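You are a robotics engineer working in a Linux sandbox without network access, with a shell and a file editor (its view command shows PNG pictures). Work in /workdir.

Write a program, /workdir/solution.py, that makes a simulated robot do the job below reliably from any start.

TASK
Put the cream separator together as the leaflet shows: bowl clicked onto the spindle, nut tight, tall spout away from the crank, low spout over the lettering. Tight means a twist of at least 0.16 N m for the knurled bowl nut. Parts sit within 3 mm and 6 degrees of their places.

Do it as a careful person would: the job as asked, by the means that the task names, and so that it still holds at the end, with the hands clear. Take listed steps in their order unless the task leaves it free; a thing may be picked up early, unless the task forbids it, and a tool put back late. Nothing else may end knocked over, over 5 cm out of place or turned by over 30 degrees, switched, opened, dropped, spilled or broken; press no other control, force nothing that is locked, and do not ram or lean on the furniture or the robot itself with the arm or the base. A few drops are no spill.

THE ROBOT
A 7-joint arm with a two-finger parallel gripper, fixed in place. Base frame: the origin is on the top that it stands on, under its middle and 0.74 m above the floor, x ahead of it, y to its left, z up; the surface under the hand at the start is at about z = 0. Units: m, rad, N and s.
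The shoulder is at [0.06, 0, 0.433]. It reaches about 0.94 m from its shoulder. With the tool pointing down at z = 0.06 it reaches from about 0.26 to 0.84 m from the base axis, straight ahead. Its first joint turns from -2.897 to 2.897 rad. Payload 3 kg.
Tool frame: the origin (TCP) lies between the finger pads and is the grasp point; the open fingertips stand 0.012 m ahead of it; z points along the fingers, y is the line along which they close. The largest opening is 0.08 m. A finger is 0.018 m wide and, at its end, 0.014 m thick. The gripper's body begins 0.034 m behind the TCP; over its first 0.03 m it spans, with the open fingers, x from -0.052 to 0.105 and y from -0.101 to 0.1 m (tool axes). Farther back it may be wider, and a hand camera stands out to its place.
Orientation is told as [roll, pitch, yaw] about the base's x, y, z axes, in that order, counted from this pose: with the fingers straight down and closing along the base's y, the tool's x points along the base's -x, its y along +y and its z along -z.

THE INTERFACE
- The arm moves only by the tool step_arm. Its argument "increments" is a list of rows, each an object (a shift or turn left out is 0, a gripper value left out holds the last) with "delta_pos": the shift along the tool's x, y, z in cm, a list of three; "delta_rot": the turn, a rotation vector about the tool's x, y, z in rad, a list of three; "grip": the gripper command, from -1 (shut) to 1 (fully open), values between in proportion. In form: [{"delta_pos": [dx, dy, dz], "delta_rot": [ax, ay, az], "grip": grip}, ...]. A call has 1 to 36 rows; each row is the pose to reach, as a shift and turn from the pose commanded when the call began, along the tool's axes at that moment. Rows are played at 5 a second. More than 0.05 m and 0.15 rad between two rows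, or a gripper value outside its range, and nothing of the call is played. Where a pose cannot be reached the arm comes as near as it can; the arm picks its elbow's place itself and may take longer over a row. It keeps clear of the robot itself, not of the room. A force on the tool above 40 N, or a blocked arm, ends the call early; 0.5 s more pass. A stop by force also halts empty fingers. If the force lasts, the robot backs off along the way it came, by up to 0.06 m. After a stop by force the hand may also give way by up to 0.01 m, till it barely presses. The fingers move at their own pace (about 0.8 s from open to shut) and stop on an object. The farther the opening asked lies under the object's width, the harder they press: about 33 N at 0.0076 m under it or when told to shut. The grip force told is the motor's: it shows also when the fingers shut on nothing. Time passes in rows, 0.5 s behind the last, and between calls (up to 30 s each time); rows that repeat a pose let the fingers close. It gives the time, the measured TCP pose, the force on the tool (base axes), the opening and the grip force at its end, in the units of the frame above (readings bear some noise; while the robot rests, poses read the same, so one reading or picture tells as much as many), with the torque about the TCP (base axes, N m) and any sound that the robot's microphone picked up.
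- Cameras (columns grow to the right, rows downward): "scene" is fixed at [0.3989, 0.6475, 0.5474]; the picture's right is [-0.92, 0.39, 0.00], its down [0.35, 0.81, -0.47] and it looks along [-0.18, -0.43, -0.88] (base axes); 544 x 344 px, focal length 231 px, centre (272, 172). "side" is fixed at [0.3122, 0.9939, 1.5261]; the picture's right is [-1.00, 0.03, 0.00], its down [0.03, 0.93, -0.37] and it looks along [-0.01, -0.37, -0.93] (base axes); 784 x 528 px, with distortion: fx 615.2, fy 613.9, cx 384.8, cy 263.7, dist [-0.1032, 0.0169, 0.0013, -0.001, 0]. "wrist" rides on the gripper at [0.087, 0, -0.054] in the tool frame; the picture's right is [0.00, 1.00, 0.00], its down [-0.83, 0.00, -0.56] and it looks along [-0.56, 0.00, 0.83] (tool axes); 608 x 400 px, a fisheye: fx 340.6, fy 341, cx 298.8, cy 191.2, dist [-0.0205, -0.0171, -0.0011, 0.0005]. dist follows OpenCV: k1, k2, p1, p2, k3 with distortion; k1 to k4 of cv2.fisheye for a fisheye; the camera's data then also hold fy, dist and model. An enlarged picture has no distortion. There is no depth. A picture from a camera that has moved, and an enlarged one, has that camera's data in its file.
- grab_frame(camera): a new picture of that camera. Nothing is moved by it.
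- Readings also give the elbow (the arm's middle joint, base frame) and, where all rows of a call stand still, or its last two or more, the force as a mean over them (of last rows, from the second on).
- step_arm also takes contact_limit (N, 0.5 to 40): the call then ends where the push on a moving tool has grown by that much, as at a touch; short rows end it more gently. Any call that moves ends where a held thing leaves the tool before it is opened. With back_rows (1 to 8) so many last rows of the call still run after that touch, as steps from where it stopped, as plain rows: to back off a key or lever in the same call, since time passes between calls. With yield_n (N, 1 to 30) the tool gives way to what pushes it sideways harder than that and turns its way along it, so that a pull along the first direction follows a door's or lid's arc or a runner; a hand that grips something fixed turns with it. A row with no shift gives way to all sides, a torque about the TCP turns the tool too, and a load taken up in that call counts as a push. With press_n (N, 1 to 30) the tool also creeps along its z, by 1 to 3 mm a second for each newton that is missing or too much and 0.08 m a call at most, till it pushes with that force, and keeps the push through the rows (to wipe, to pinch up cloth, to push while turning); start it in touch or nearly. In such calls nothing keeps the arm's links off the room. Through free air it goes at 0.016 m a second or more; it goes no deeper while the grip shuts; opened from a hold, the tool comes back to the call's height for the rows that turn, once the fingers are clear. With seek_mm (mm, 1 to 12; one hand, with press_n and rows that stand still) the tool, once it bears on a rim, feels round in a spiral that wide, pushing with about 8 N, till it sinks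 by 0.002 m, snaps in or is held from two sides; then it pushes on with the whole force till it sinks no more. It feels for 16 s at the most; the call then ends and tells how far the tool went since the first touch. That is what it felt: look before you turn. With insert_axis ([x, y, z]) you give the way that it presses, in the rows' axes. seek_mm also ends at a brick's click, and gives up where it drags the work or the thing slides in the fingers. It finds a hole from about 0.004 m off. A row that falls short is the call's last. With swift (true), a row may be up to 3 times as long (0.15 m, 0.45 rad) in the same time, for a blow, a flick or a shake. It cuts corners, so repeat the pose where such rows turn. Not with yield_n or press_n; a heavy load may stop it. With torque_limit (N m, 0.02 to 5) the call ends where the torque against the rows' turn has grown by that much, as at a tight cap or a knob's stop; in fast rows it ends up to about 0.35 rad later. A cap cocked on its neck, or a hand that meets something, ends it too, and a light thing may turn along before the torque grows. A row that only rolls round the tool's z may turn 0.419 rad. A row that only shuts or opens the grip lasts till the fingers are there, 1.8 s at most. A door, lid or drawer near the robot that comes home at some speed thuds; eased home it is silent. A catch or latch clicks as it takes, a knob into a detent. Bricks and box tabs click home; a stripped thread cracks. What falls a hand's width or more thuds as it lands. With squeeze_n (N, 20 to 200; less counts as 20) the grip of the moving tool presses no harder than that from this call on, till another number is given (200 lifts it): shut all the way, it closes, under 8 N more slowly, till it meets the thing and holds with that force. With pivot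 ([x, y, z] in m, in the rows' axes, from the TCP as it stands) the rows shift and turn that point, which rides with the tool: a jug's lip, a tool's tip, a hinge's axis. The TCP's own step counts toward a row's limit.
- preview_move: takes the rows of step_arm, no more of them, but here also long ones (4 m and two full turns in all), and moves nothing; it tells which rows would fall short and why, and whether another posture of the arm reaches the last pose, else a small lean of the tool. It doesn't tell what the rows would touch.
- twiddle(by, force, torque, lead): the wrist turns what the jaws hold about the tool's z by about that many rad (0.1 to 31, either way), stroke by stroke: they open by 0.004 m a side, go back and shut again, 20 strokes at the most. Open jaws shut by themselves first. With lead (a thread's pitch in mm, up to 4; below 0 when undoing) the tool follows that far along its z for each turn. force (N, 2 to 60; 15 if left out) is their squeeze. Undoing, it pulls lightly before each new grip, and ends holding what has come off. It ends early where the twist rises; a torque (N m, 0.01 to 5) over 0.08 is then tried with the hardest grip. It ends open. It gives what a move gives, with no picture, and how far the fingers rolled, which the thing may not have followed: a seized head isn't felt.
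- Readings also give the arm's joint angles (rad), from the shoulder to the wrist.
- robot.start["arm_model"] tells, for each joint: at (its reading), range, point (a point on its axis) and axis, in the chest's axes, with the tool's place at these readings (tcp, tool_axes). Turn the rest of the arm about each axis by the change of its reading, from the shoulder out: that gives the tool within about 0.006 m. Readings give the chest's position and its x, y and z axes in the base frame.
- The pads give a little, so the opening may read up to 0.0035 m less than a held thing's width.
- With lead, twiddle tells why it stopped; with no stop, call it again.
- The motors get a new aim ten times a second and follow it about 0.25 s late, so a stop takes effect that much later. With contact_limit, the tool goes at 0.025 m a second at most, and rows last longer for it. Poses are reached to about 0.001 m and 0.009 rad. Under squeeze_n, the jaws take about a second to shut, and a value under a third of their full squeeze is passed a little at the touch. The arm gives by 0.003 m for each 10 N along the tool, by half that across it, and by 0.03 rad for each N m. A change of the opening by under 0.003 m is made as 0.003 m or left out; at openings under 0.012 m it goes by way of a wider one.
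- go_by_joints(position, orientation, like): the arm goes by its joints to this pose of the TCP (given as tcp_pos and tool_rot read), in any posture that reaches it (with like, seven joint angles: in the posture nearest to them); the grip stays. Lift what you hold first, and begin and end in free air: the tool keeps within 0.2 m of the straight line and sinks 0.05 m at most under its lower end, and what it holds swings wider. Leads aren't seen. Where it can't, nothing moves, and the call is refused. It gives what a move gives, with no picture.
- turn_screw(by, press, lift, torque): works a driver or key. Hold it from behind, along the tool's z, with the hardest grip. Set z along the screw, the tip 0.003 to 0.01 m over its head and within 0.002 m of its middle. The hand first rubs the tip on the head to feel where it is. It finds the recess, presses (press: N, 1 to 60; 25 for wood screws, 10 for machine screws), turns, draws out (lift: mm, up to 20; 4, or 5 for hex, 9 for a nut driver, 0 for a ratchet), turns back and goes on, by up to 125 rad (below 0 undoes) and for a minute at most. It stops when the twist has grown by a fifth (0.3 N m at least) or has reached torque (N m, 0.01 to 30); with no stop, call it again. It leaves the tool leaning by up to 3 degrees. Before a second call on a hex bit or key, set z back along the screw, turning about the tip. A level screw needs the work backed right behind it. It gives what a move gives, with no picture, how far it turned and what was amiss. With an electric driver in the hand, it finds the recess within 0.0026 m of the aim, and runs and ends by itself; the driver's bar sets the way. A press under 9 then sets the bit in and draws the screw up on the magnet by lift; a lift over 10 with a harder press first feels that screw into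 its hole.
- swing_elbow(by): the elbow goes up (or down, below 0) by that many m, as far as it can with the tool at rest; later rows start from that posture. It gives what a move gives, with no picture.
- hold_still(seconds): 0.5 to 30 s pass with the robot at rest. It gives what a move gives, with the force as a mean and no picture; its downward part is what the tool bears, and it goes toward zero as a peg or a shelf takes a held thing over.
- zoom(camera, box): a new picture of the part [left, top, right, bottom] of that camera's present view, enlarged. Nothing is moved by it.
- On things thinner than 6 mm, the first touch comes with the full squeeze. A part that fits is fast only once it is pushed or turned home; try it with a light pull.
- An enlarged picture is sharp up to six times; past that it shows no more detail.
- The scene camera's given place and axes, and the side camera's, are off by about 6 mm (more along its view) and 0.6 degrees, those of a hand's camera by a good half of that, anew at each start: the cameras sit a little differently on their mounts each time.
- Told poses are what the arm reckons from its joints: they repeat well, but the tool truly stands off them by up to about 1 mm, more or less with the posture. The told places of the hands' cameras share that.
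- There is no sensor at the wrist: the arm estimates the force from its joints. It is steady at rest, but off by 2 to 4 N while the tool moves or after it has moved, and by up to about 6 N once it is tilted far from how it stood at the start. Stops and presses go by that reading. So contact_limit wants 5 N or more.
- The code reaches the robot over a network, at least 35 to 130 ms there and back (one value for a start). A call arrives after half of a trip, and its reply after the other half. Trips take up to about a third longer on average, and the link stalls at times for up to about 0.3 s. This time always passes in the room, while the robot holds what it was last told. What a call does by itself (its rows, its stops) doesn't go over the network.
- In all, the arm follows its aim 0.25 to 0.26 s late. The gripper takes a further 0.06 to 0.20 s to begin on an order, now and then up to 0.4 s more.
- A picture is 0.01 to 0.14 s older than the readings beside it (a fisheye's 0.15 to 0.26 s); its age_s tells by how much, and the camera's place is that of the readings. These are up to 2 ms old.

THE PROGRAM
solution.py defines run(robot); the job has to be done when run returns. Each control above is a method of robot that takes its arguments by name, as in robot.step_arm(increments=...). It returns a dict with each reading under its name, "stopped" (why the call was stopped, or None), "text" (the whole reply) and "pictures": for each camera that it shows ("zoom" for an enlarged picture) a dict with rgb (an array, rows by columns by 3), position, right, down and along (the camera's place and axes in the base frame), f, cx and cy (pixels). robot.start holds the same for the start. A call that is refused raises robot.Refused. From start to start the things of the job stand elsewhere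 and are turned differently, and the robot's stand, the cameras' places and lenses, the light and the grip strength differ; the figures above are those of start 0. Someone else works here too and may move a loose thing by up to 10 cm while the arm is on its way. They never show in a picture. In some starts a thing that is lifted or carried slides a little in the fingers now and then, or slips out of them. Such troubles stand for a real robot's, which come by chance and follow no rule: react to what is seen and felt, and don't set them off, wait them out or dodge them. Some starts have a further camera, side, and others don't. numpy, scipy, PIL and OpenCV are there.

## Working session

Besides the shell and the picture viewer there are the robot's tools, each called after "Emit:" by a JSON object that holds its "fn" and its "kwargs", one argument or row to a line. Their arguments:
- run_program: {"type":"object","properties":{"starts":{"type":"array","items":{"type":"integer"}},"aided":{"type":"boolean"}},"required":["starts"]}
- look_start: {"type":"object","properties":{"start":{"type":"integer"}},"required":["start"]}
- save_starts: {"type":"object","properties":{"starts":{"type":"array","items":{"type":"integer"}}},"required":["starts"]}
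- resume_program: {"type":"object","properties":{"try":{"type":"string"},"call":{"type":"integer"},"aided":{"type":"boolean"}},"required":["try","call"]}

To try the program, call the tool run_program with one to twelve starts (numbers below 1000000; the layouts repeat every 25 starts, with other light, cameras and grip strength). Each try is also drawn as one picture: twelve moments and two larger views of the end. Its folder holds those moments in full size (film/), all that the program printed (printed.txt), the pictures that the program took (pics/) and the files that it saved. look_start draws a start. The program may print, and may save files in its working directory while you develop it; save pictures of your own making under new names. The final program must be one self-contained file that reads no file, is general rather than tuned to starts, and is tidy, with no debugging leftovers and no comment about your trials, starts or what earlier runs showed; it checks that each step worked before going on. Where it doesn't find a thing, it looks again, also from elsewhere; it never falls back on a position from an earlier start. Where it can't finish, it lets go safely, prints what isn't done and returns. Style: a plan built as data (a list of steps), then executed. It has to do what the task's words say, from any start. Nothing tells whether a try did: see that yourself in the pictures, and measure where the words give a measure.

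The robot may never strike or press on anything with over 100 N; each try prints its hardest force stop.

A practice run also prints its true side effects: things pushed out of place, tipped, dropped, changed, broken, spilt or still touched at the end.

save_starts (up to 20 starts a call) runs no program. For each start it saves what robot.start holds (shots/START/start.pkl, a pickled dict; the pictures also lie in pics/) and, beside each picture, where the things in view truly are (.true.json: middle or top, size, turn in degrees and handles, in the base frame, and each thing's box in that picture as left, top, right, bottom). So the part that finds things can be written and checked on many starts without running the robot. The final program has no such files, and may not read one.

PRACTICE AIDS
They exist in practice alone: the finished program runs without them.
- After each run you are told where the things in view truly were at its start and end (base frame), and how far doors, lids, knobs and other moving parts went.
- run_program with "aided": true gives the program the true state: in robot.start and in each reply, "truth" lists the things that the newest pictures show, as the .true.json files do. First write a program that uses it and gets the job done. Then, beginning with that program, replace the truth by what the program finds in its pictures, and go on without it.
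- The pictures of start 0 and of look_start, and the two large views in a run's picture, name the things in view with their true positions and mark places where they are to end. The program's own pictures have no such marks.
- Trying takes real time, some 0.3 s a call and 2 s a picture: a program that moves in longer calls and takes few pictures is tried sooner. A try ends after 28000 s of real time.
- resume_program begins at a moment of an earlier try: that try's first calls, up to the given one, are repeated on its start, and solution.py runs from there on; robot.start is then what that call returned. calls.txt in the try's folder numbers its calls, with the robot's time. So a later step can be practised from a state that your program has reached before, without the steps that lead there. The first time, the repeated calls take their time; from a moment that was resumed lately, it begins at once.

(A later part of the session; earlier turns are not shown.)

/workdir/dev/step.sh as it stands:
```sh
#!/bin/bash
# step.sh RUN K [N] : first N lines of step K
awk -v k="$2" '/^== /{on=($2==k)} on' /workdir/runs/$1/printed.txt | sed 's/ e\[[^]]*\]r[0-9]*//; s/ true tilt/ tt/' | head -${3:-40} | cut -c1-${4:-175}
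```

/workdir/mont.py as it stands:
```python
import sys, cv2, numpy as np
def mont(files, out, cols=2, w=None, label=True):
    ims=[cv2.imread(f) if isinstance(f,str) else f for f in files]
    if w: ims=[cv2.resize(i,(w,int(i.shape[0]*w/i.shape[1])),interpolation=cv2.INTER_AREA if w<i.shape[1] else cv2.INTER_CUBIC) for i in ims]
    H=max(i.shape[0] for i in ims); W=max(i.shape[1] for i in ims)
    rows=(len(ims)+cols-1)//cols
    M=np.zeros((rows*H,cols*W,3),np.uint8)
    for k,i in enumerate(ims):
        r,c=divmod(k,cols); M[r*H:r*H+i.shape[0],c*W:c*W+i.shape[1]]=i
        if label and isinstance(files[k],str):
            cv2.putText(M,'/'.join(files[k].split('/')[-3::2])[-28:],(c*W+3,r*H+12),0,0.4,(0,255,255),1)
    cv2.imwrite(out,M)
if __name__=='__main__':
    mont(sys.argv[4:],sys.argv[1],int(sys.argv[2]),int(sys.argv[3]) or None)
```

View /workdir/runs/033_start70/film.png

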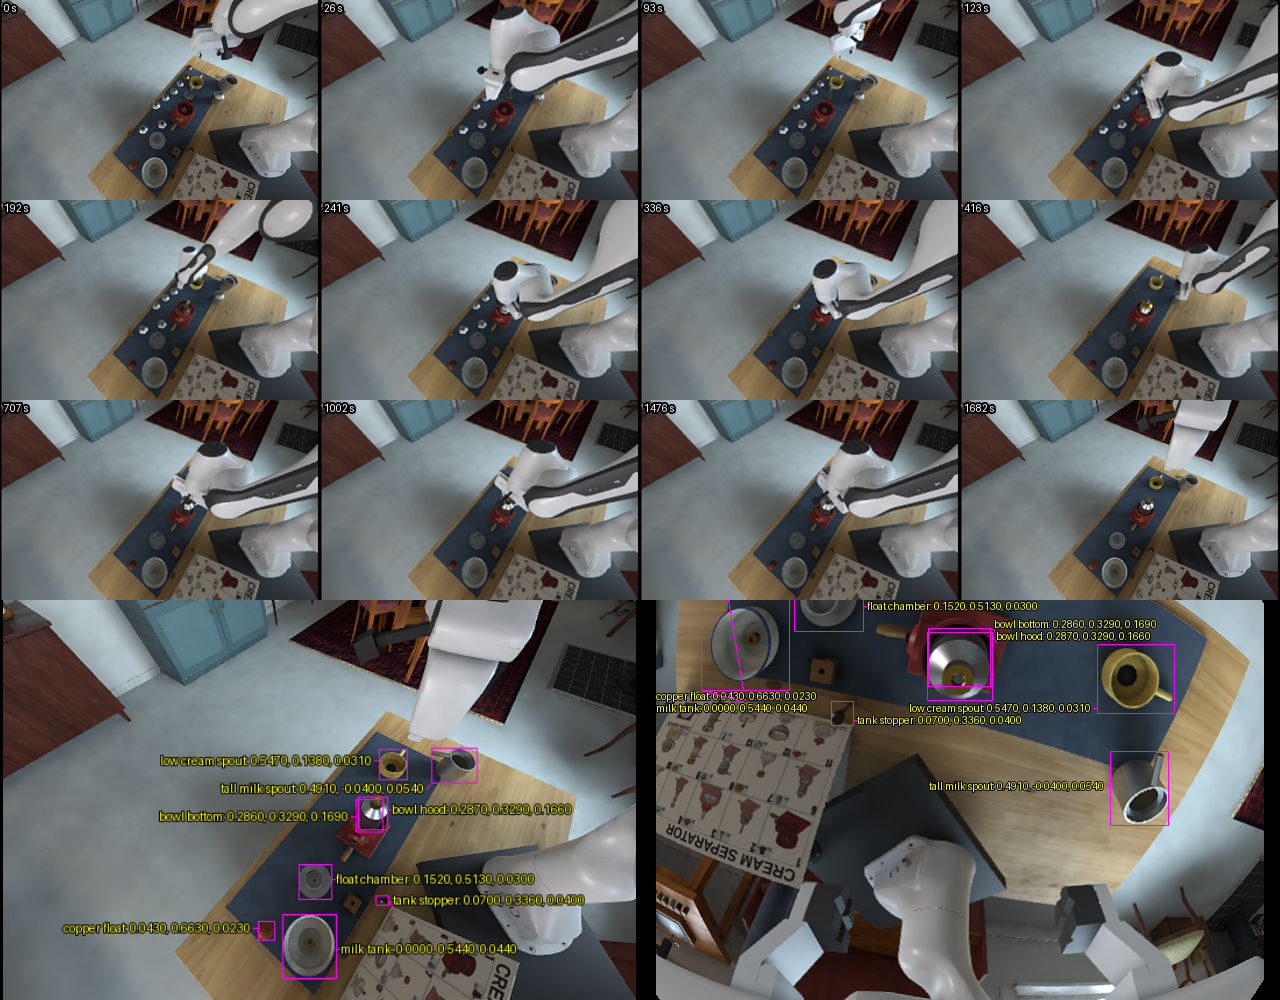

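```bash
cd /workdir; d=runs/033_start70; python3 mont.py tmp/m.png 4 400 $d/o228_HOOD.jpg $d/o231_NUT.jpg $d/o244_NUT.jpg $d/o258_NUT.jpg $d/o265_NUT.jpg $d/o280_NUT.jpg $d/o302_NUT.jpg $d/o325_NUT.jpg; sed -n '268,274p' $d/calls.txt | cut -c1-400; grep -n "#272\|#294\|#317" $d/printed.txt | cut -c1-600
```

```text
268 580.4 s twiddle
269 643.9 s twiddle
270 706.7 s twiddle
271 769.5 s twiddle
272 779.4 s twiddle
273 780.4 s step_arm
274 781.8 s step_arm
309:    #272 twid0 {'by': -25, 'force': 30, 'torque': 0.5, 'lead': -2} t779.4 p[1.1 -0.0 238.9] e[0.0 0.0 0.0]r0 j0.32,0.01 F[0.7 0.6 1.3] g30.5/30 fingers rolled: -5.061 strokes: 2 stopped: it has come off its thread and is still held
334:    #294 twid0 {'by': -25, 'force': 30, 'torque': 0.5, 'lead': -2} t1070.0 p[-5.3 3.7 239.6] e[0.0 0.0 0.0]r0 j0.51,0.25 F[-0.5 0.2 1.8] g0.0/22 stopped: the force on the tool passed its limit at 40 N (the readings are from after the stop)
359:    #317 twid0 {'by': -25, 'force': 30, 'torque': 0.5, 'lead': -2} t1380.8 p[0.6 0.5 237.4] e[0.0 0.0 0.0]r0 j0.30,0.06 F[-1.3 -0.8 0.6] g30.5/30 fingers rolled: -8.552 strokes: 3 stopped: it has come off its thread and is still held
```

View /workdir/tmp/m.png

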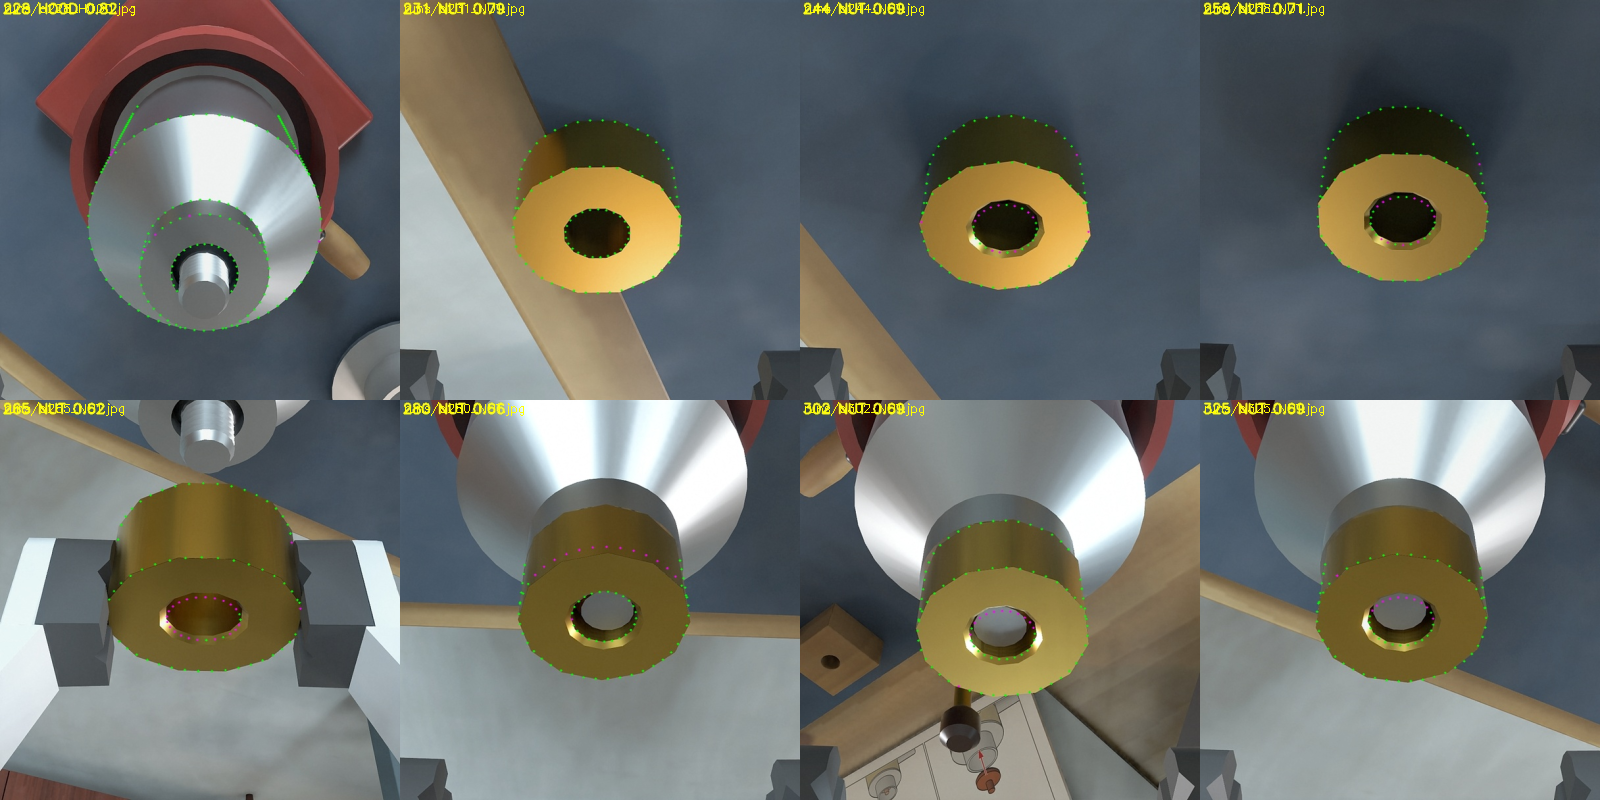

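```bash
cd /workdir; for r in runs/033_start{72,114,75,76,81,90}; do grep "^== " $r/printed.txt | awk '{printf "%s ", $NF} END{print ""}'; done; dev/step.sh 033_start75 11 200 180 | grep -v "^    #.*step[0-9]*  t" | head -40; for k in 12 13 14 15 16; do dev/step.sh 033_start75 $k 200 180 | grep "^==\|seat\|:.* it\|touch" | head -12; done
```

```text
683s 1584s 1795s 1964s 2131s 2327s 2535s 2701s 2890s 3078s 3302s 5329s 5618s 5784s 5908s 6070s 6258s 
578s 714s 894s 1054s 1220s 1391s 1583s 1747s 1928s 2112s 2341s 4125s 4409s 4658s 4824s 4980s 5178s 
751s 1190s 1393s 1560s 1704s 1826s 1986s 2145s 2289s 2467s 3125s 5101s 5343s 5603s 6964s 7083s 7219s 
723s 958s 1201s 1524s 1733s 1962s 2168s 2347s 2533s 2778s 3766s 5721s 6282s 6486s 6652s 6829s 7073s 
680s 855s 1051s 1248s 1556s 1757s 1970s 2183s 2411s 2634s 3477s 5297s 5544s 5731s 5974s 6161s 6346s 
429s 597s 795s 954s 1103s 1239s 1399s 1540s 1710s 1876s 2951s 5075s 5334s 5559s 5730s 5924s 6092s 
== 11 tall spout after call 304 real 5101s
  any_grasp (2.7s): TALL_SPOUT grip 0 z85 open 20 lean 15 tool tilt 15
  inspect@308: TALL_SPOUT [-356.1 104.1 -0.7] tilt 0.3 yaw 167 s0.74 moved [-1.9 2.0 0.2]
    #310 step1 {'contact_limit': 6} t778.4 p[-387.8 67.0 84.0] j-0.06,-0.89 F[-1.0 -0.8 0.7] g19.9/0 
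    #311 step1 {'squeeze_n': 200.0} t779.4 p[-387.8 67.0 84.1] j-0.06,-0.89 F[-1.0 -0.7 0.8] g3.8/41 
  in_hand@313: TALL_SPOUT [-356.3 103.4 40.8] tilt 1.1 yaw 166 s0.81 moved [0.8 0.4 0.7]
  spin@314: TALL_SPOUT [-356.1 103.4 40.7] tilt 1.2 yaw 166 s0.77 was -0 off
  in_hand@317: TALL_SPOUT [0.1 0.5 248.6] tilt 0.2 yaw 180 s0.82 moved [-0.1 -0.5 1.0]
  spin@318: TALL_SPOUT [0.1 0.5 248.6] tilt 0.2 yaw -180 s0.82 was 0 off
    #320 step18 {'contact_limit': 10} t795.3 p[-22.1 -41.3 262.8] j0.58,-0.30 F[-1.1 -0.9 -1.9] g3.8/41 
    #321 step17 {'contact_limit': 10} t799.3 p[-22.3 -41.6 213.3] j0.55,-0.43 F[-0.4 -0.8 -1.3] g3.8/41 
  in_hand@322: TALL_SPOUT [-0.6 -0.1 128.9] tilt 0.2 yaw -180 s0.81 moved [0.1 0.4 -0.7]
  spin@323: TALL_SPOUT [-0.7 0.0 128.9] tilt 0.3 yaw -180 s0.81 was 0 off
    #324 step1 {'contact_limit': 10} t801.6 p[-21.4 -41.0 214.1] j0.55,-0.43 F[-0.2 -0.4 -1.9] g3.8/41 
    #325 step4 {'contact_limit': 10} t803.1 p[-21.3 -40.9 203.0] j0.54,-0.46 F[-0.4 -0.9 0.0] g3.8/41 
  in_hand@326: TALL_SPOUT [0.4 1.0 118.6] tilt 0.4 yaw -180 s0.80 moved [-0.1 -0.1 0.0]
  spin@327: TALL_SPOUT [0.4 1.0 118.6] tilt 0.4 yaw -180 s0.80 was 0 off
    #328 step1 {'contact_limit': 10} t805.7 p[-21.5 -41.1 203.6] j0.54,-0.46 F[-2.3 0.0 -1.5] g3.8/41 
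    #329 step1 {'contact_limit': 6} t806.5 p[-21.4 -41.1 203.3] j0.54,-0.47 F[-1.3 -0.7 -0.6] g3.8/41 
  spin@334: TALL_SPOUT [-1.8 -1.8 117.0] tilt 1.3 yaw 180 s0.88 was 0 off
  spin@336: TALL_SPOUT [-0.1 0.3 116.9] tilt 0.9 yaw 180 s0.75 was 0 off
  seat TALL_SPOUT [-0.1 0.3 116.9] tilt 0.9 yaw 180 s0.75 off [0.1 -0.3 -1.4]
== 12 low spout after call 336 real 5343s
  seat LOW_SPOUT [-3.4 -0.6 197.9] tilt 0.3 yaw -90 s0.79 off [0.3 -1.7 -0.3]
== 13 float chamber after call 374 real 5603s
    #390 step4 {'contact_limit': 10} t898.3 p[-3.6 -0.2 269.4] j0.79,0.25 F[0.0 -0.2 0.1] g58.1/41 stopped in row 4: touch
    #391 step3 {'contact_limit': 10} t899.7 p[-3.5 -0.2 269.3] j0.79,0.25 F[0.0 0.3 -0.6] g58.1/41 stopped in row 3: touch
    #396 step4 {'contact_limit': 10} t904.5 p[-4.1 -0.1 269.4] j0.78,0.26 F[-1.7 -0.2 1.6] g58.1/41 stopped in row 4: touch
    #397 step2 {'contact_limit': 10} t905.7 p[-4.1 -0.4 269.4] j0.78,0.26 F[-0.1 0.3 1.2] g58.1/41 stopped in row 2: touch
    #402 step4 {'contact_limit': 10} t910.6 p[-2.2 0.9 268.7] j0.78,0.26 F[-0.6 0.0 0.0] g58.1/41 stopped in row 4: touch
    #403 step2 {'contact_limit': 10} t911.9 p[-2.0 0.6 268.5] j0.78,0.26 F[-1.9 -0.5 0.0] g58.1/41 stopped in row 2: touch
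    #408 step4 {'contact_limit': 10} t916.8 p[-4.2 1.1 269.0] j0.75,0.32 F[-0.4 0.5 -0.3] g58.1/41 stopped in row 4: touch
    #409 step2 {'contact_limit': 10} t918.0 p[-4.2 1.0 269.0] j0.75,0.32 F[0.0 -0.8 0.6] g58.1/40 stopped in row 2: touch
    #414 step4 {'contact_limit': 10} t923.0 p[-3.0 -1.4 269.3] j0.74,0.33 F[0.4 -0.4 1.4] g58.1/41 stopped in row 4: touch
    #415 step2 {'contact_limit': 10} t924.2 p[-3.1 -1.4 269.3] j0.74,0.33 F[-0.1 -1.4 0.3] g58.1/41 stopped in row 2: touch
    #420 step4 {'contact_limit': 10} t929.2 p[-2.3 1.3 268.9] j0.74,0.35 F[0.4 -0.3 -1.6] g58.1/41 stopped in row 4: touch
== 14 float after call 527 real 6964s
  seat FLOAT [-2.3 -1.4 240.8] tilt 0.2 yaw -6 s0.82 off [-1.0 -1.1 -1.4]
== 15 tank after call 544 real 7083s
  seat TANK [-0.8 -0.2 262.7] tilt 0.3 yaw 151 s0.82 off [0.4 0.1 0.2]
== 16 stopper after call 566 real 7219s
  seat STOPPER [-1.8 0.8 272.3] tilt 0.7 yaw 24 s0.68 off [-1.1 1.0 -1.4]
```

```bash
cd /workdir; cat src/g_scene.py src/d_find.py
```

```text
# ---------------------------------------------------------------- the scene

ASTRIDE = 0.24               # about the tilt of a part that stands across the mat's edge


def grid(centre, half_x, half_y, step):
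    xs, ys = (np.arange(-half, half + step / 2, step) for half in (half_x, half_y))
    return centre(np.stack(np.meshgrid(xs, ys, [0.0]), -1).reshape(-1, 3))


def housing_in(view):
    """The best fit of the housing among the red places of the view."""
    spots = grid(Pose(UP * 0.01), 0.8, 0.8, 0.006)
    cups = spots + 0.1 * UP
    red = view.within(view.pixels(cups)) & (norm(view.lookup(view.tint, cups) - RED) < 0.4)
    guesses = distinct(scan(HOUSING, 0, circle(24), view, spots[red], 0.004), 4)
    return max((fit(guess, [view], spread(0.004, 0.006, 0.015, 0.1)) for guess in guesses), key=lambda t: t.score, default=None)


def calibrate(housing, views, pad_views):
    """The camera's offset on its mount, and the housing's pose, on which all views agree."""
    doubt = np.r_[[0.004] * 3, [0.007] * 3, 0.02, 0.02, 0.001, 0.1]

    def matched(thing, view, off, error):
        alone = fit(thing, [view], off)
        points, uv, normals, weight = edge_matches(alone, view, 0.5 * MM)
        return view, thing, alone.pose.inverse(points), uv, normals * weight[:, None] * view.scale(thing.middle) / error

    def unpack(x):
        x = x * doubt
        return Pose(x[:3], turn(x[3:6])), upright([*(housing.pose.p[:2] + x[6:8]), 0.01 + x[8]], housing.pose.yaw + x[9])

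    def misses(x):
        correction, pose = unpack(x)
        rows = [x]
        for view, thing, points, uv, normals in matches:
            points = (pose if thing is housing else thing.pose)(points)
            rows.append(((view.lens.pixels((view.told @ correction).inverse(points)) - uv) * normals).sum(1))
        return np.concatenate(rows)

    matches = [matched(housing, view, spread(0.006, 0.005, 0.015, 0.03), 2 * MM) for view in views]
    rough = least_squares(misses, np.zeros(10)).x
    for view in pad_views:
        view.camera, view.gripper = view.told @ unpack(rough)[0], Thing(PADS, view.gripper.pose)
        matches.append(matched(view.gripper, view, spread(0.001, 0.001, 0.003, 0.003), 0.6 * MM))
    correction, pose = unpack(least_squares(misses, rough).x)
    return correction, Thing(HOUSING, pose)


def overlap(a, b):
    """Whether two things would take up the same room."""
    return norm(a.middle - b.middle) < a.shape.radius + b.shape.radius and (
        min(a.distance(b.cloud).min(), b.distance(a.cloud).min()) < -6 * MM or norm(a.middle - b.middle) < 0.015)


def borrowed(thing, view, known):
    """The share of the thing's edges that the view shows in front of known things, whose own they may be."""
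    points = view.outline(thing, most=100)[0]
    behind = 2 * points - view.camera.p
    hidden = [other.hides(behind, view.camera.p) for other in known if other.shape is not HOLDER]
    return np.any(hidden, 0).mean() if len(points) else 1.0


def views_of(thing, views, others):
    """Those of the views that show most of the thing."""
    return [view for view in views if view.shows(thinned(thing.cloud, 60), others).mean() > 0.8]


class Scene:
    """What is known of the things on the table."""

    def __init__(self, housing):
        self.mat = Thing(MAT, housing.pose)
        self.pedestal, self.mast = Thing(PEDESTAL, Pose()), Thing(MAST, Pose())
        self.leaflets = []
        self.stack = [housing]
        self.loose = []
        self.mirages = []                    # finds that a closer look did not bear out

    def things(self, *without):
        return [thing for thing in [self.pedestal, self.mast, *self.leaflets, *self.stack, *self.loose] if thing not in without]

    def spots(self, centre, half_x, half_y, step=0.003):
        """Places round the centre where something could rest, on the mat or the table."""
        spots = grid(Pose([*centre[:2], self.mat.pose.p[2]], self.mat.pose.R), half_x, half_y, step)
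        spots[self.inset(spots) < -MM, 2] -= 0.01
        return spots

    def inset(self, points):
        """How far inside the mat's edge the points are; below zero outside it."""
        q, (low, high) = self.mat.pose.inverse(points), MAT.bounds
        return np.minimum(q - low, high - q)[:, :2].min(1)

    def grounded(self, thing, view):
        """The thing stood straight if nothing could tilt it, and slid along the line of sight till it rests."""
        ray = thing.middle - view.camera.p
        over_mat = self.inset(thing.sketch) > 0
        if thing.pose.tilt < 0.2 and over_mat.all() == over_mat.any():
            thing = thing.at(thing.pose.turned(turn_of(swing(thing.pose.axis, UP)), thing.middle))
        for _ in range(2):
            thing = thing.shifted(-ray / ray[2] * np.clip(self.height(thing.cloud), -0.01, 0.01))
        return thing

    def search(self, shape, count, views, spots):
        """Up to `count` things of this shape on the spots, apart from those known."""
        known, fits, found = self.stack + self.loose, [], []
        for thing in known:
            if thing.shape is not HOLDER:
                spots = spots[norm((spots - thing.middle)[:, :2]) > 0.02]
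        brink = spots[abs(self.inset(spots)) < 0.6 * shape.radius]
        for tilt, places in [(shape.rests[0], spots), (ASTRIDE, brink), *((tilt, spots) for tilt in shape.rests[1:])]:
            yaws = circle(30) if tilt % math.pi else circle(24)[:6] if shape is HOLDER else [0]
            seen_in = {guess: view for view in views for guess in scan(shape, tilt, yaws, view, places, 2 * MM)}
            for guess in distinct(seen_in, count + 3):
                view, showing = seen_in[guess], views_of(guess, views, known)
                thing = fit(guess, [view], spread(0.003, 0.003, 0.12, 0.2), known)
                if shape in SPOUTS and thing.score > 0.4:
                    thing = best_spin(thing, [view], known)
                if len(showing) > 1:
                    thing = fit(thing, showing, spread(0.002, 0.003, 0.08, 0.05), known)
                thing.score -= (max(0, colour_miss(thing, [view], known) - 0.2) + (0.15 if tilt > 2 else 0)
                                + 0.6 * max(0, borrowed(thing, view, known + self.leaflets) - 0.3))
                thing.score -= 0.15 * self.doubted(thing)
                fits.append(self.grounded(thing, view))
            found = []
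            for thing in sorted(fits, key=lambda t: -t.score):
                if len(found) < count and thing.score > 0.4 and not any(overlap(thing, other) for other in known + found):
                    found.append(thing)
            if len(found) == count and found[-1].score > 0.6:
                break
        return found

    def perches(self, centre, half):
        """Places round the centre, each on top of whatever stands there."""
        def cells(points):
            return tuple(np.rint((points - centre)[:, :2] / 0.007).clip(-50, 50).astype(int).T)

        spots, tops = self.spots(centre, half, half), np.full((101, 101), -np.inf)
        for thing in self.stack + self.loose:
            np.maximum.at(tops, cells(thing.cloud), thing.cloud[:, 2])
        spots[:, 2] = np.maximum(spots[:, 2], tops[cells(spots)])
        return spots

    def rummage(self, shape, views, spots):
        """At most one thing of this shape that lies on one of the spots, at any slant."""
        known, fits = self.stack + self.loose, []
        for view in views:
            guesses = [guess for tilt in circle(24)[:13] for guess in scan(shape, tilt, circle(4 + int(26 * math.sin(tilt))), view, spots, 2 * MM)]
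            for guess in distinct([guess for guess in guesses if all(norm(guess.middle - other.middle) > 0.015 for other in known)], 8):
                doubt = spread(0.002, 0.02, 0.12, 0.12)
                doubt[:3, :3] = doubt[:3, :3] @ swing(UP, guess.middle - view.camera.p).T
                thing = fit(fit(fit(guess, [view], doubt, known), views, doubt, known), views, doubt / 4, known)
                if shape in SPOUTS and thing.score > 0.4:
                    thing = best_spin(thing, views, known)
                thing.score -= max(0, colour_miss(thing, views, known) - 0.2) + 0.15 * self.doubted(thing)
                thing.score -= 0.6 * max(0, borrowed(thing, view, self.leaflets) - 0.3)
                fits.append(thing)
        return distinct([thing for thing in fits if thing.score > 0.45 and not any(overlap(thing, other) for other in known)], 1)

    def take_stock(self, wanted, views, spots):
        """Forgets the loose things that are gone from their places, looks for those that are missing, and gives these."""
        for thing in list(self.loose):
            near = views_of(thing, views, self.things(thing))
            if near and max(fit(thing, [view], spread(0.003, 0.002, 0.04, 0.04)).score for view in near) < 0.36:
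                self.loose.remove(thing)
        old = len(self.loose)
        for shape in (TANK, CHAMBER, LOW_SPOUT, TALL_SPOUT, DISC, TOP_DISC, DISTRIBUTOR, FLOAT, HOLDER, HOOD, BOWL, NUT, STOPPER):
            count = wanted.count(shape) - len(self.loose_like(shape))
            if count > 0:
                self.loose += self.search(shape, count, views, spots)
        return self.loose[old:]

    def dismiss(self, thing):
        self.loose.remove(thing)
        self.mirages.append(thing)

    def doubted(self, thing):
        return any(other.shape is thing.shape and norm(other.middle - thing.middle) < 0.02 for other in self.mirages)

    def on_stack(self, thing):
        return norm((thing.middle - self.mat.pose.p)[:2]) < 0.05

    def update(self, old, new):
        self.loose[self.loose.index(old)] = new
        return new

    def loose_like(self, shape):
        return [thing for thing in self.loose if thing.shape is shape]

    def height(self, points):
        """How far the lowest of the points is above the mat or the table."""
        return min(self.mat.distance(points).min(), points[:, 2].min() - self.mat.pose.p[2] + 0.01)


def boxed(points, low, high):
    for k in (2, 0, 1):
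        points = points[(points[:, k] > low[k]) & (points[:, k] < high[k])]
    return points


def room(thing, others, rises=(0,), ample=0.025):
    """The least distance between the thing, raised by each of the rises, and the others."""
    corners = thing.pose(list(itertools.product(*np.transpose(thing.shape.bounds))))
    low, high = corners.min(0) - ample, corners.max(0) + ample + UP * max(rises)
    clouds = [other.cloud for other in others if (other.middle + other.shape.radius > low).all()
              and (other.middle - other.shape.radius < high).all()]
    points = boxed(np.concatenate(clouds + [np.zeros((0, 3))]), low, high)
    points = thing.pose.inverse(np.concatenate([points[points[:, 2] > low[2] + rise] - UP * rise for rise in rises]))
    low, high = thing.shape.bounds
    return thing.shape.distance(boxed(points, low - ample, high + ample)).min(initial=ample)


# ---------------------------------------------------------------- finding things

def spread(shift=0.0, lift=0.0, tilt=0.0, yaw=0.0):
    """How far a pose may be off: x, y, z in m, then turns about them in rad."""
    return np.diag([shift, shift, lift, tilt, tilt, yaw])


def nudged(thing, change):
    return Thing(thing.shape, thing.pose.turned(change[3:], thing.middle).shifted(change[:3]))


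def rate(thing, views, others=(), tolerance=0.35 * MM):
    """The share of the thing's visible edges that the pictures show."""
    marks = [np.zeros(12)]
    for view in views:
        points, tangents = view.outline(thing, others)
        if len(points):
            marks.append(view.agreement(points, view.normals(points, tangents), tolerance))
    return np.concatenate(marks).mean()


def anneal(thing, views, doubt, others=(), rounds=5, count=400):
    """A random search for the pose whose edges best meet those of the pictures."""
    random = np.random.default_rng(0)
    lever = np.r_[np.ones(3), np.full(3, thing.shape.radius * 0.6)]
    scatter = doubt
    for _ in range(rounds):
        changes = random.normal(size=(count, 6)) @ scatter
        changes[0] = 0
        turns = Rotation.from_rotvec(changes[:, 3:]).as_matrix()
        tolerance = max(0.4 * MM, 0.35 * (changes.std(0) * lever).max())
        marks = np.zeros(count)
        for view in views:
            points, tangents = view.outline(thing, others, 220)
            if len(points):
                moved = (points - thing.middle) @ turns.transpose(0, 2, 1) + thing.middle + changes[:, None, :3]
                marks += view.agreement(moved, view.normals(points, tangents), tolerance).sum(1)
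        best = changes[np.argsort(-marks)[:count // 25]]
        thing = nudged(thing, best[:4].mean(0))
        values, vectors = np.linalg.eigh(0.75 * np.cov(best.T) + 0.15 * scatter.T @ scatter)
        scatter = (vectors * np.sqrt(np.maximum(values, 0))).T
    return thing


def edge_matches(thing, view, reach, others=()):
    """Edge points of the thing, with the pixel, normal and weight of the edge seen near each."""
    points, tangents = view.outline(thing, others)
    if not len(points):
        return points, np.zeros((0, 2)), np.zeros((0, 2)), np.zeros(0)
    uv, normals = view.pixels(points), view.normals(points, tangents)
    offset, weight = view.nearest_edges(uv, normals, max(2.0, reach / view.scale(thing.middle)))
    return points, uv + normals * offset[:, None], normals, weight


def polish(thing, views, doubt, others=(), reaches=(1.5, 1.0, 0.7, 0.4)):
    """Fits the pose to the edges nearby by robust least squares."""
    for reach in np.array(reaches) * MM:
        rows, misses, weights = [np.zeros((1, 6))], [[0.0]], [[0.0]]
        for view in views:
            points, seen, normals, weight = edge_matches(thing, view, reach, others)
            scale, uv = view.scale(thing.middle), view.pixels(points)
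            slope = np.stack([((view.pixels(points + 1e-5 * e) - uv) * normals).sum(1) for e in np.eye(3)], 1) * scale / 1e-5
            rows.append(np.c_[slope, np.cross(points - thing.middle, slope)] @ doubt.T)
            misses.append(((seen - uv) * normals).sum(1) * scale)
            weights.append(weight ** 2)
        J, miss, weight = map(np.concatenate, (rows, misses, weights))
        change = np.zeros(6)
        for softness in (1 / 2, 1 / 3, 1 / 4, 1 / 4):
            w = weight / (1 + ((miss - J @ change) / (softness * reach)) ** 2) / (0.5 * MM) ** 2
            change = np.linalg.solve(J.T @ (J * w[:, None]) + np.eye(6), J.T @ (w * miss))
        thing = nudged(thing, change @ doubt)
    thing.score = rate(thing, views, others)
    return thing


def fit(thing, views, doubt, others=()):
    """The better of a fit from where the thing is thought to be and a fit after a search."""
    starts = thing, anneal(thing, views, doubt, others)
    return max((polish(start, views, doubt, others) for start in starts), key=lambda t: t.score)


def colour_miss(thing, views, others=()):
    """How far the thing's colours in the pictures are from those of its material."""
    misses = []
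    for view in views:
        zones = [(thing.pose(points), colour) for points, colour in thing.shape.patches(thing.pose.inverse(view.camera.p))]
        zones = [(points[view.shows(points, others)], colour) for points, colour in zones]
        misses += [max(view.colour_miss(*zone) for zone in zones if len(zone[0]) > 3)] if any(
            len(points) > 3 for points, _ in zones) else []
    return np.median(misses) if misses else 0.0


def best_spin(spout, views, others=(), most=math.pi):
    """The spout turned about its own axis to where the pictures show the edges and the colour of its tube."""
    def merit(spin):
        spun = spout.at(spout.pose @ upright([0, 0, 0], spin))
        tube, screens = Thing(TUBES[spout.shape], spun.pose), [*others, spun]
        return rate(tube, views, screens, 1.2 * MM) - 0.8 * colour_miss(tube, views, screens) - 0.6 * min(abs(spin), 0.1)

    best = max((spin for spin in wrap(circle(144)) if abs(spin) <= most), key=merit)
    return polish(spout.at(spout.pose @ upright([0, 0, 0], best)), views, spread(0.002, 0.002, 0.04, 0.03), others)


def like_spun(thing, model):
    """A round thing spun about its own axis to agree with the model."""
    spin = (thing.pose.inverse @ model.pose).yaw if thing.shape.round else 0
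    return thing.at(thing.pose @ upright([0, 0, 0], spin))


def resting(shape, tilt, yaw):
    """The shape's pose when it rests on the origin, so tilted and turned."""
    R = turn(UP * yaw) @ turn([0, tilt, 0])
    return Pose(-R @ shape.middle * [1, 1, 0] - UP * (shape.cloud @ R[2]).min(), R)


def scan(shape, tilt, yaws, view, spots, tolerance):
    """Tries the shape, at one tilt and some yaws, on each spot that it might rest on."""
    found, body = [], BODIES.get(shape, shape)
    spots = spots[view.within(view.pixels(spots))]
    tiles = np.floor((spots + 0.05 * UP) / 0.16).astype(int) @ [10000, 100, 1]
    rests = [resting(body, tilt, yaw) for yaw in yaws]
    for tile in np.unique(tiles):
        here = spots[tiles == tile]
        centre = here.mean(0)
        for rest in rests:
            pose = rest.shifted(centre)
            eye = pose.inverse(view.camera.p)
            points, tangents = body.edges(eye, 240)
            points, normals = pose(points), view.normals(pose(points), tangents @ pose.R.T)
            shifts = here - centre
            for most, keep in ((16, len(here) // 12 + 6), (240, 30)):
                marks = view.agreement(thinned(points, most) + shifts[:, None], thinned(normals, most), tolerance).mean(1)
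                order = np.argsort(-marks)[:keep]
                shifts, marks = shifts[order], marks[order]
            if marks[0] < 0.3:
                continue
            for patch, colour in body.patches(eye):
                if len(patch) > 3:
                    marks -= np.maximum(view.colour_miss(pose(patch) + shifts[:, None], colour) - 0.15, 0)
            found += [Thing(shape, pose.shifted(shifts[i]), marks[i]) for i in np.argsort(-marks)[:8]]
    return found


def distinct(guesses, most):
    """The best guesses that differ from each other."""
    best = []
    for thing in sorted(guesses, key=lambda t: -t.score)[:80 * most]:
        if len(best) < most and all(norm(thing.middle - b.middle) + thing.shape.radius * norm(thing.pose.axis - b.pose.axis)
                                    > 0.015 for b in best):
            best.append(thing)
    return best
```

```bash
cd /workdir; dev/step.sh 033_start75 12 200 170 | tail -n +8 | cut -c3-; dev/step.sh 033_start75 13 400 170 | grep -v "step[0-9]*  t\|contact_limit" | cut -c1-130 | awk 'NR<8 || /seat|chamber|inspect|grasp/'; dev/step.sh 033_start75 13 400 170 | tail -22
```

```text
  #341 step1  t827.1 p[-329.0 -73.5 116.6] j0.12,-0.20 F[-0.6 -0.2 -0.8] g79.8/0 
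  #342 step12  t830.2 p[-298.3 -75.5 366.6] j0.07,-0.01 F[0.3 -0.7 0.6] g79.8/0 
  #344 step6  t833.4 p[-306.8 -112.1 280.1] j0.07,-0.02 F[0.0 0.5 1.1] g79.8/0 
spin@345: LOW_SPOUT [-309.7 -126.5 0.3] tilt 0.4 yaw 178 s0.87 was 0 off
look_round (26.2s): LOW_SPOUT [-309.7 -126.5 0.3] tilt 0.4 yaw 178 s0.87
w spout: things are not where they were
any_grasp (0.1s): LOW_SPOUT grip 0 z37 open 20 lean 0 tool tilt 0
  #346 step1  t836.2 p[-306.6 -112.2 280.1] j0.07,-0.03 F[0.2 0.5 0.3] g20.6/0 
  #347 step10  t838.8 p[-351.8 -149.7 86.6] j0.14,-0.23 F[-0.8 -0.3 -0.1] g20.6/0 
inspect@348: LOW_SPOUT [-307.8 -126.5 0.3] tilt 0.1 yaw 178 s0.83 moved [-1.2 1.2 -0.0]
  #349 step4  t841.0 p[-351.3 -149.3 59.1] j0.13,-0.24 F[-0.4 -0.4 0.2] g20.6/0 
  #350 step1 {'contact_limit': 6} t842.4 p[-350.2 -149.2 37.3] j0.12,-0.25 F[-0.7 -1.2 0.1] g20.6/0 
  #351 step1 {'squeeze_n': 200.0} t843.4 p[-350.2 -149.2 37.4] j0.12,-0.25 F[-0.5 -1.1 -0.3] g3.5/41 
  #352 step4  t844.8 p[-350.6 -148.5 77.6] j0.14,-0.24 F[0.8 -0.2 -1.6] g3.5/41 
in_hand@353: LOW_SPOUT [-309.0 -126.9 40.4] tilt 0.3 yaw 178 s0.76 moved [1.3 0.5 -0.2]
spin@354: LOW_SPOUT [-309.0 -127.0 40.4] tilt 0.3 yaw 178 s0.78 was -0 off
  #355 step18  t850.6 p[-87.6 -111.2 278.7] j0.57,-0.11 F[1.0 0.2 -1.7] g3.5/40 
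  #356 step7  t852.6 p[21.6 -40.9 285.4] j0.70,0.06 F[-0.6 0.8 -2.5] g3.5/41 
in_hand@357: LOW_SPOUT [-2.4 -0.9 247.7] tilt 0.3 yaw -90 s0.75 moved [1.0 -0.1 -0.4]
spin@358: LOW_SPOUT [-2.5 -1.0 247.6] tilt 0.3 yaw -90 s0.78 was 0 off
  #359 step2  t855.4 p[22.7 -40.8 270.0] j0.70,0.03 F[0.6 0.1 -1.1] g3.5/41 
  #360 step8 {'contact_limit': 10} t857.6 p[23.0 -41.1 246.6] j0.70,-0.06 F[-0.9 0.1 -0.3] g3.5/41 
in_hand@361: LOW_SPOUT [-1.1 -0.7 208.8] tilt 0.2 yaw -90 s0.83 moved [-0.2 -0.4 0.0]
spin@362: LOW_SPOUT [-1.1 -0.7 208.8] tilt 0.3 yaw -90 s0.85 was -0 off
  #363 step1 {'contact_limit': 10} t860.2 p[23.0 -40.2 246.6] j0.70,-0.07 F[-0.4 0.1 -0.6] g3.5/41 
  #364 step4 {'contact_limit': 10} t861.6 p[22.7 -40.8 235.6] j0.69,-0.12 F[-1.7 0.3 0.7] g3.5/41 
in_hand@365: LOW_SPOUT [-1.3 -0.5 197.9] tilt 0.1 yaw -90 s0.81 moved [-0.2 0.2 0.1]
spin@366: LOW_SPOUT [-1.3 -0.4 197.9] tilt 0.1 yaw -90 s0.84 was -0 off
  #367 step1 {'contact_limit': 10} t864.1 p[23.6 -40.2 237.7] j0.69,-0.11 F[-0.5 -0.2 -0.3] g3.5/41 
  #368 step1 {'contact_limit': 6} t864.9 p[23.6 -40.2 235.7] j0.69,-0.12 F[-0.6 0.1 0.1] g3.5/41 
  #369 step1  t866.3 p[23.5 -40.1 234.7] j0.69,-0.13 F[-0.8 -0.7 -0.8] g10.5/0 
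  #370 step4  t867.9 p[24.1 -39.7 289.3] j0.70,0.07 F[0.3 -1.3 -1.9] g10.5/0 
  #371 step1  t869.3 p[23.1 -40.3 289.4] j0.70,0.07 F[0.3 -0.7 0.0] g69.6/0 
  #372 step18  t873.5 p[10.5 -35.2 419.5] j0.74,0.07 F[0.5 -0.4 -0.6] g69.6/0 
  #373 step2  t874.5 p[6.5 -30.5 437.3] j0.75,0.07 F[0.0 -1.2 0.0] g69.6/0 
spin@374: LOW_SPOUT [-3.4 -0.6 197.9] tilt 0.3 yaw -90 s0.79 was 0 off
seat LOW_SPOUT [-3.4 -0.6 197.9] tilt 0.3 yaw -90 s0.79 off [0.3 -1.7 -0.3]
== 13 float chamber after call 374 real 5603s
  any_grasp (0.1s): CHAMBER grip 0 z32 open 74 lean 0 tool tilt 0
  inspect@378: CHAMBER [228.5 -33.0 0.3] tilt 0.3 yaw 92 s0.80 moved [1.7 -0.2 0.1]
    #381 step1 {'squeeze_n': 200.0} t886.9 p[228.6 -32.6 31.6] j0.44,-0.87 F[-0.3 -0.6 0.7] g58.1/41 
  in_hand@383: CHAMBER [228.6 -33.0 40.2] tilt 0.1 yaw 92 s0.80 moved [0.4 0.6 0.3]
  in_hand@385: CHAMBER [-2.9 1.3 262.4] tilt 0.3 yaw 58 s0.84 moved [-0.1 0.3 0.3]
  in_hand@388: CHAMBER [-3.5 0.0 243.3] tilt 0.3 yaw 60 s0.83 moved [0.1 -0.6 0.3]
float chamber: it does not go down
float chamber: it does not go down
float chamber: it slipped out of the fingers
  any_grasp (0.4s): CHAMBER grip 0 z32 open 74 lean 15 tool tilt 15
  inspect@496: CHAMBER [-324.9 -20.2 -0.2] tilt 0.3 yaw -139 s0.84 moved [-1.4 3.5 -0.2]
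  seat CHAMBER [-1.4 -0.3 231.4] tilt 0.2 yaw -88 s0.80 off [2.2 0.1 -0.8]
  in_hand@506: CHAMBER [-2.5 0.5 243.3] tilt 0.2 yaw -94 s0.84 moved [-1.1 0.0 0.1]
    #507 step1 {'contact_limit': 10} t1032.2 p[-2.3 -0.1 275.2] j0.60,-0.16 F[-0.8 -0.6 -1.2] g57.4/41 
    #508 step4 {'contact_limit': 10} t1033.8 p[-2.2 -0.2 270.8] j0.60,-0.17 F[-1.6 -1.0 1.2] g57.4/41 stopped in row 4: touch
    #509 step3 {'contact_limit': 10} t1035.0 p[-1.7 -0.7 270.8] j0.60,-0.17 F[-1.3 -0.3 1.3] g57.4/41 stopped in row 3: touch
  in_hand@510: CHAMBER [-3.8 -0.3 238.3] tilt 0.9 yaw -91 s0.83 moved [0.2 -0.3 -0.1]
    #511 step2 {'contact_limit': 10} t1036.9 p[-2.4 0.4 275.8] j0.60,-0.16 F[0.8 -0.1 -0.6] g57.4/41 
  in_hand@512: CHAMBER [-4.6 1.0 243.2] tilt 0.9 yaw -90 s0.83 moved [0.0 -0.2 -0.1]
    #513 step1 {'contact_limit': 10} t1038.6 p[-3.4 -1.9 276.1] j0.59,-0.14 F[-0.4 -0.1 -1.1] g57.4/41 
    #514 step4 {'contact_limit': 10} t1040.0 p[-3.1 -2.2 270.7] j0.60,-0.16 F[-1.1 0.0 1.0] g57.4/41 stopped in row 4: touch
    #515 step2 {'contact_limit': 10} t1041.2 p[-3.3 -2.1 270.7] j0.60,-0.16 F[-0.8 -0.1 1.6] g57.4/41 stopped in row 2: touch
  in_hand@516: CHAMBER [-5.0 -1.8 238.3] tilt 0.1 yaw -91 s0.84 moved [-0.1 0.1 0.3]
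    #517 step2 {'contact_limit': 10} t1043.0 p[-3.2 -1.6 275.7] j0.59,-0.14 F[0.4 0.3 -1.0] g57.4/41 
  in_hand@518: CHAMBER [-5.2 -1.5 243.2] tilt 0.2 yaw -91 s0.84 moved [0.4 -0.0 -0.2]
    #519 step2 {'contact_limit': 10} t1044.8 p[-0.8 0.2 275.4] j0.60,-0.14 F[0.6 -0.6 -1.0] g57.4/41 
    #520 step4 {'contact_limit': 10} t1046.2 p[-0.3 0.1 265.1] j0.60,-0.17 F[-0.1 0.0 -1.4] g57.4/42 
  in_hand@521: CHAMBER [-1.9 -0.0 232.7] tilt 0.2 yaw -90 s0.83 moved [-0.2 0.4 0.1]
    #522 step1 {'contact_limit': 10} t1047.9 p[0.9 -0.4 266.0] j0.60,-0.16 F[-0.8 -1.9 -0.6] g57.4/40 
    #523 step1 {'contact_limit': 6} t1048.7 p[1.3 -0.3 264.1] j0.60,-0.17 F[-0.4 -1.1 1.2] g57.4/41 
    #524 step1  t1050.2 p[1.3 -0.4 263.0] j0.60,-0.17 F[-0.2 -1.0 -0.1] g64.4/0 
    #525 step4  t1051.5 p[0.9 -0.3 317.3] j0.58,-0.07 F[0.5 -0.9 -0.5] g64.4/0 
    #526 step1  t1052.5 p[0.8 -0.4 317.4] j0.58,-0.07 F[0.6 -0.4 -0.4] g70.3/0 
  seat CHAMBER [-1.4 -0.3 231.4] tilt 0.2 yaw -88 s0.80 off [2.2 0.1 -0.8]
```

```bash
cd /workdir; for r in runs/03[123]_start*; do echo -n "$(basename $r) "; grep "^  seat \(TALL\|LOW\|CHAMBER\|FLOAT\|TANK\|STOPPER\|CLOSE\)" $r/printed.txt | awk '{gsub(/\[/,"",$3); printf "%s(%s,%s) ", substr($2,1,2), $3,$4} END{print ""}'; done | cut -c1-170
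```

```text
031_start20 TA(0.3,0.1) LO(-0.0,0.1) CH(-0.7,-0.3) FL(0.4,-0.8) TA(-0.4,0.6) ST(1.0,2.2) 
031_start21 TA(0.1,-0.7) LO(-1.0,0.7) CH(0.6,0.1) FL(0.8,2.2) TA(0.4,-0.3) ST(-0.1,0.7) 
031_start22 
031_start23 TA(0.5,0.6) LO(-0.1,0.2) CH(0.2,0.1) FL(-0.6,0.7) TA(-0.1,1.0) ST(1.5,2.4) 
031_start24 TA(-0.6,0.3) LO(-0.2,0.4) CH(0.4,-0.1) FL(0.2,-1.5) TA(-0.3,0.6) ST(-0.2,2.1) 
031_start51 TA(0.1,0.2) LO(0.2,0.4) CH(-0.5,0.5) FL(-0.6,-0.3) TA(0.5,0.4) ST(-0.3,0.1) 
031_start56 TA(0.5,-0.3) LO(0.1,-0.0) CH(0.4,-0.4) FL(0.5,0.8) TA(-0.3,0.0) ST(-0.6,-0.2) 
031_start58 TA(-0.3,0.7) LO(-0.3,0.3) CH(-0.2,0.2) FL(-0.3,0.2) TA(-0.5,0.3) ST(0.1,0.7) 
031_start64 
031_start65 TA(0.4,0.6) LO(-0.2,0.0) CH(-0.2,0.3) FL(-0.3,-0.6) TA(0.2,-0.1) ST(-0.2,0.1) 
031_start68 TA(0.1,0.2) LO(0.2,0.4) CH(-0.3,0.3) FL(0.1,-0.3) TA(0.2,-0.4) ST(-0.4,-0.1) 
031_start69 
032_start45 TA(1.1,0.1) LO(0.3,1.4) CH(-0.2,-0.6) FL(-0.2,-2.1) TA(-0.1,-0.1) 
032_start46 TA(0.0,-0.4) LO(-0.5,0.2) CH(0.8,-0.5) FL(2.0,1.3) TA(0.3,-0.4) 
032_start47 TA(-0.3,0.4) LO(-1.1,-0.2) CH(-0.6,-0.6) FL(1.1,0.9) TA(-0.1,-0.4) 
032_start50 TA(0.5,0.5) LO(-0.2,-0.5) CH(0.2,-0.2) FL(0.3,0.6) TA(0.1,0.1) 
032_start52 TA(0.5,-0.4) LO(1.5,0.8) CH(0.5,-0.3) FL(-0.1,-0.9) TA(-0.1,0.1) 
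032_start53 TA(-0.0,-1.0) LO(0.8,1.1) CH(-0.3,0.0) FL(-0.5,-0.4) TA(-0.7,-0.3) 
032_start59 TA(0.6,0.3) LO(0.6,0.6) CH(0.9,-0.4) FL(0.6,0.5) TA(0.8,-0.3) 
032_start61 TA(0.5,-0.2) LO(-0.0,0.1) CH(0.2,-0.1) FL(-0.0,-2.4) TA(-0.2,0.3) 
032_start63 TA(0.2,0.2) LO(-0.3,-0.3) CH(0.4,-0.0) FL(0.8,0.3) TA(0.9,-0.3) 
032_start67 TA(1.3,0.7) LO(-0.2,-0.3) CH(-0.5,-0.4) FL(-0.1,-0.9) TA(-0.3,0.0) 
032_start89 TA(0.3,-0.0) LO(0.6,0.6) CH(0.2,-0.0) FL(0.4,0.9) TA(0.5,0.1) 
032_start94 TA(0.2,-1.4) LO(-0.4,-0.0) CH(-0.2,-0.2) FL(-0.1,-0.5) TA(-0.4,0.3) 
033_start114 TA(-0.1,-0.7) LO(-0.9,0.3) CH(0.7,0.0) FL(0.3,-0.1) TA(0.0,0.5) ST(-0.5,0.3) 
033_start119 TA(0.4,0.7) LO(-0.0,0.8) CH(0.1,0.7) FL(0.0,0.2) TA(-0.5,0.6) ST(-0.8,-0.0) 
033_start70 
033_start71 TA(-0.5,0.2) LO(-1.0,0.2) CH(0.8,-0.3) FL(1.3,1.5) TA(0.5,-0.6) 
033_start72 TA(-0.5,-0.1) LO(0.3,0.7) CH(0.4,0.1) FL(0.6,-0.3) TA(0.5,-0.2) ST(0.8,0.6) 
033_start75 TA(-0.1,0.3) LO(-3.4,-0.6) CH(-1.4,-0.3) FL(-2.3,-1.4) TA(-0.8,-0.2) ST(-1.8,0.8) 
033_start76 TA(1.1,0.1) LO(0.7,0.2) CH(0.6,-0.2) FL(1.0,0.4) TA(0.9,-0.3) ST(0.6,-0.8) 
033_start81 TA(0.0,0.0) LO(0.1,0.8) CH(0.3,0.0) FL(1.2,0.2) TA(-0.1,0.2) ST(-0.8,-0.3) 
033_start82 TA(0.2,-1.0) LO(1.0,-0.2) CH(0.3,0.2) FL(-0.1,-0.2) TA(-0.1,-0.2) ST(-1.8,-0.1) 
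033_start83 TA(-0.1,-0.3) LO(1.0,0.5) CH(0.1,-0.3) FL(0.6,-0.3) TA(-0.6,0.2) ST(-0.4,-0.2) 
033_start87 TA(0.4,-0.1) LO(-0.3,0.4) CH(1.3,-0.5) FL(1.6,2.4) TA(-0.3,0.6) ST(-0.6,-0.2) 
033_start90 TA(0.3,-0.1) LO(-0.9,0.7) CH(0.1,-0.0) FL(-1.2,-1.5) TA(0.1,0.3) 
```

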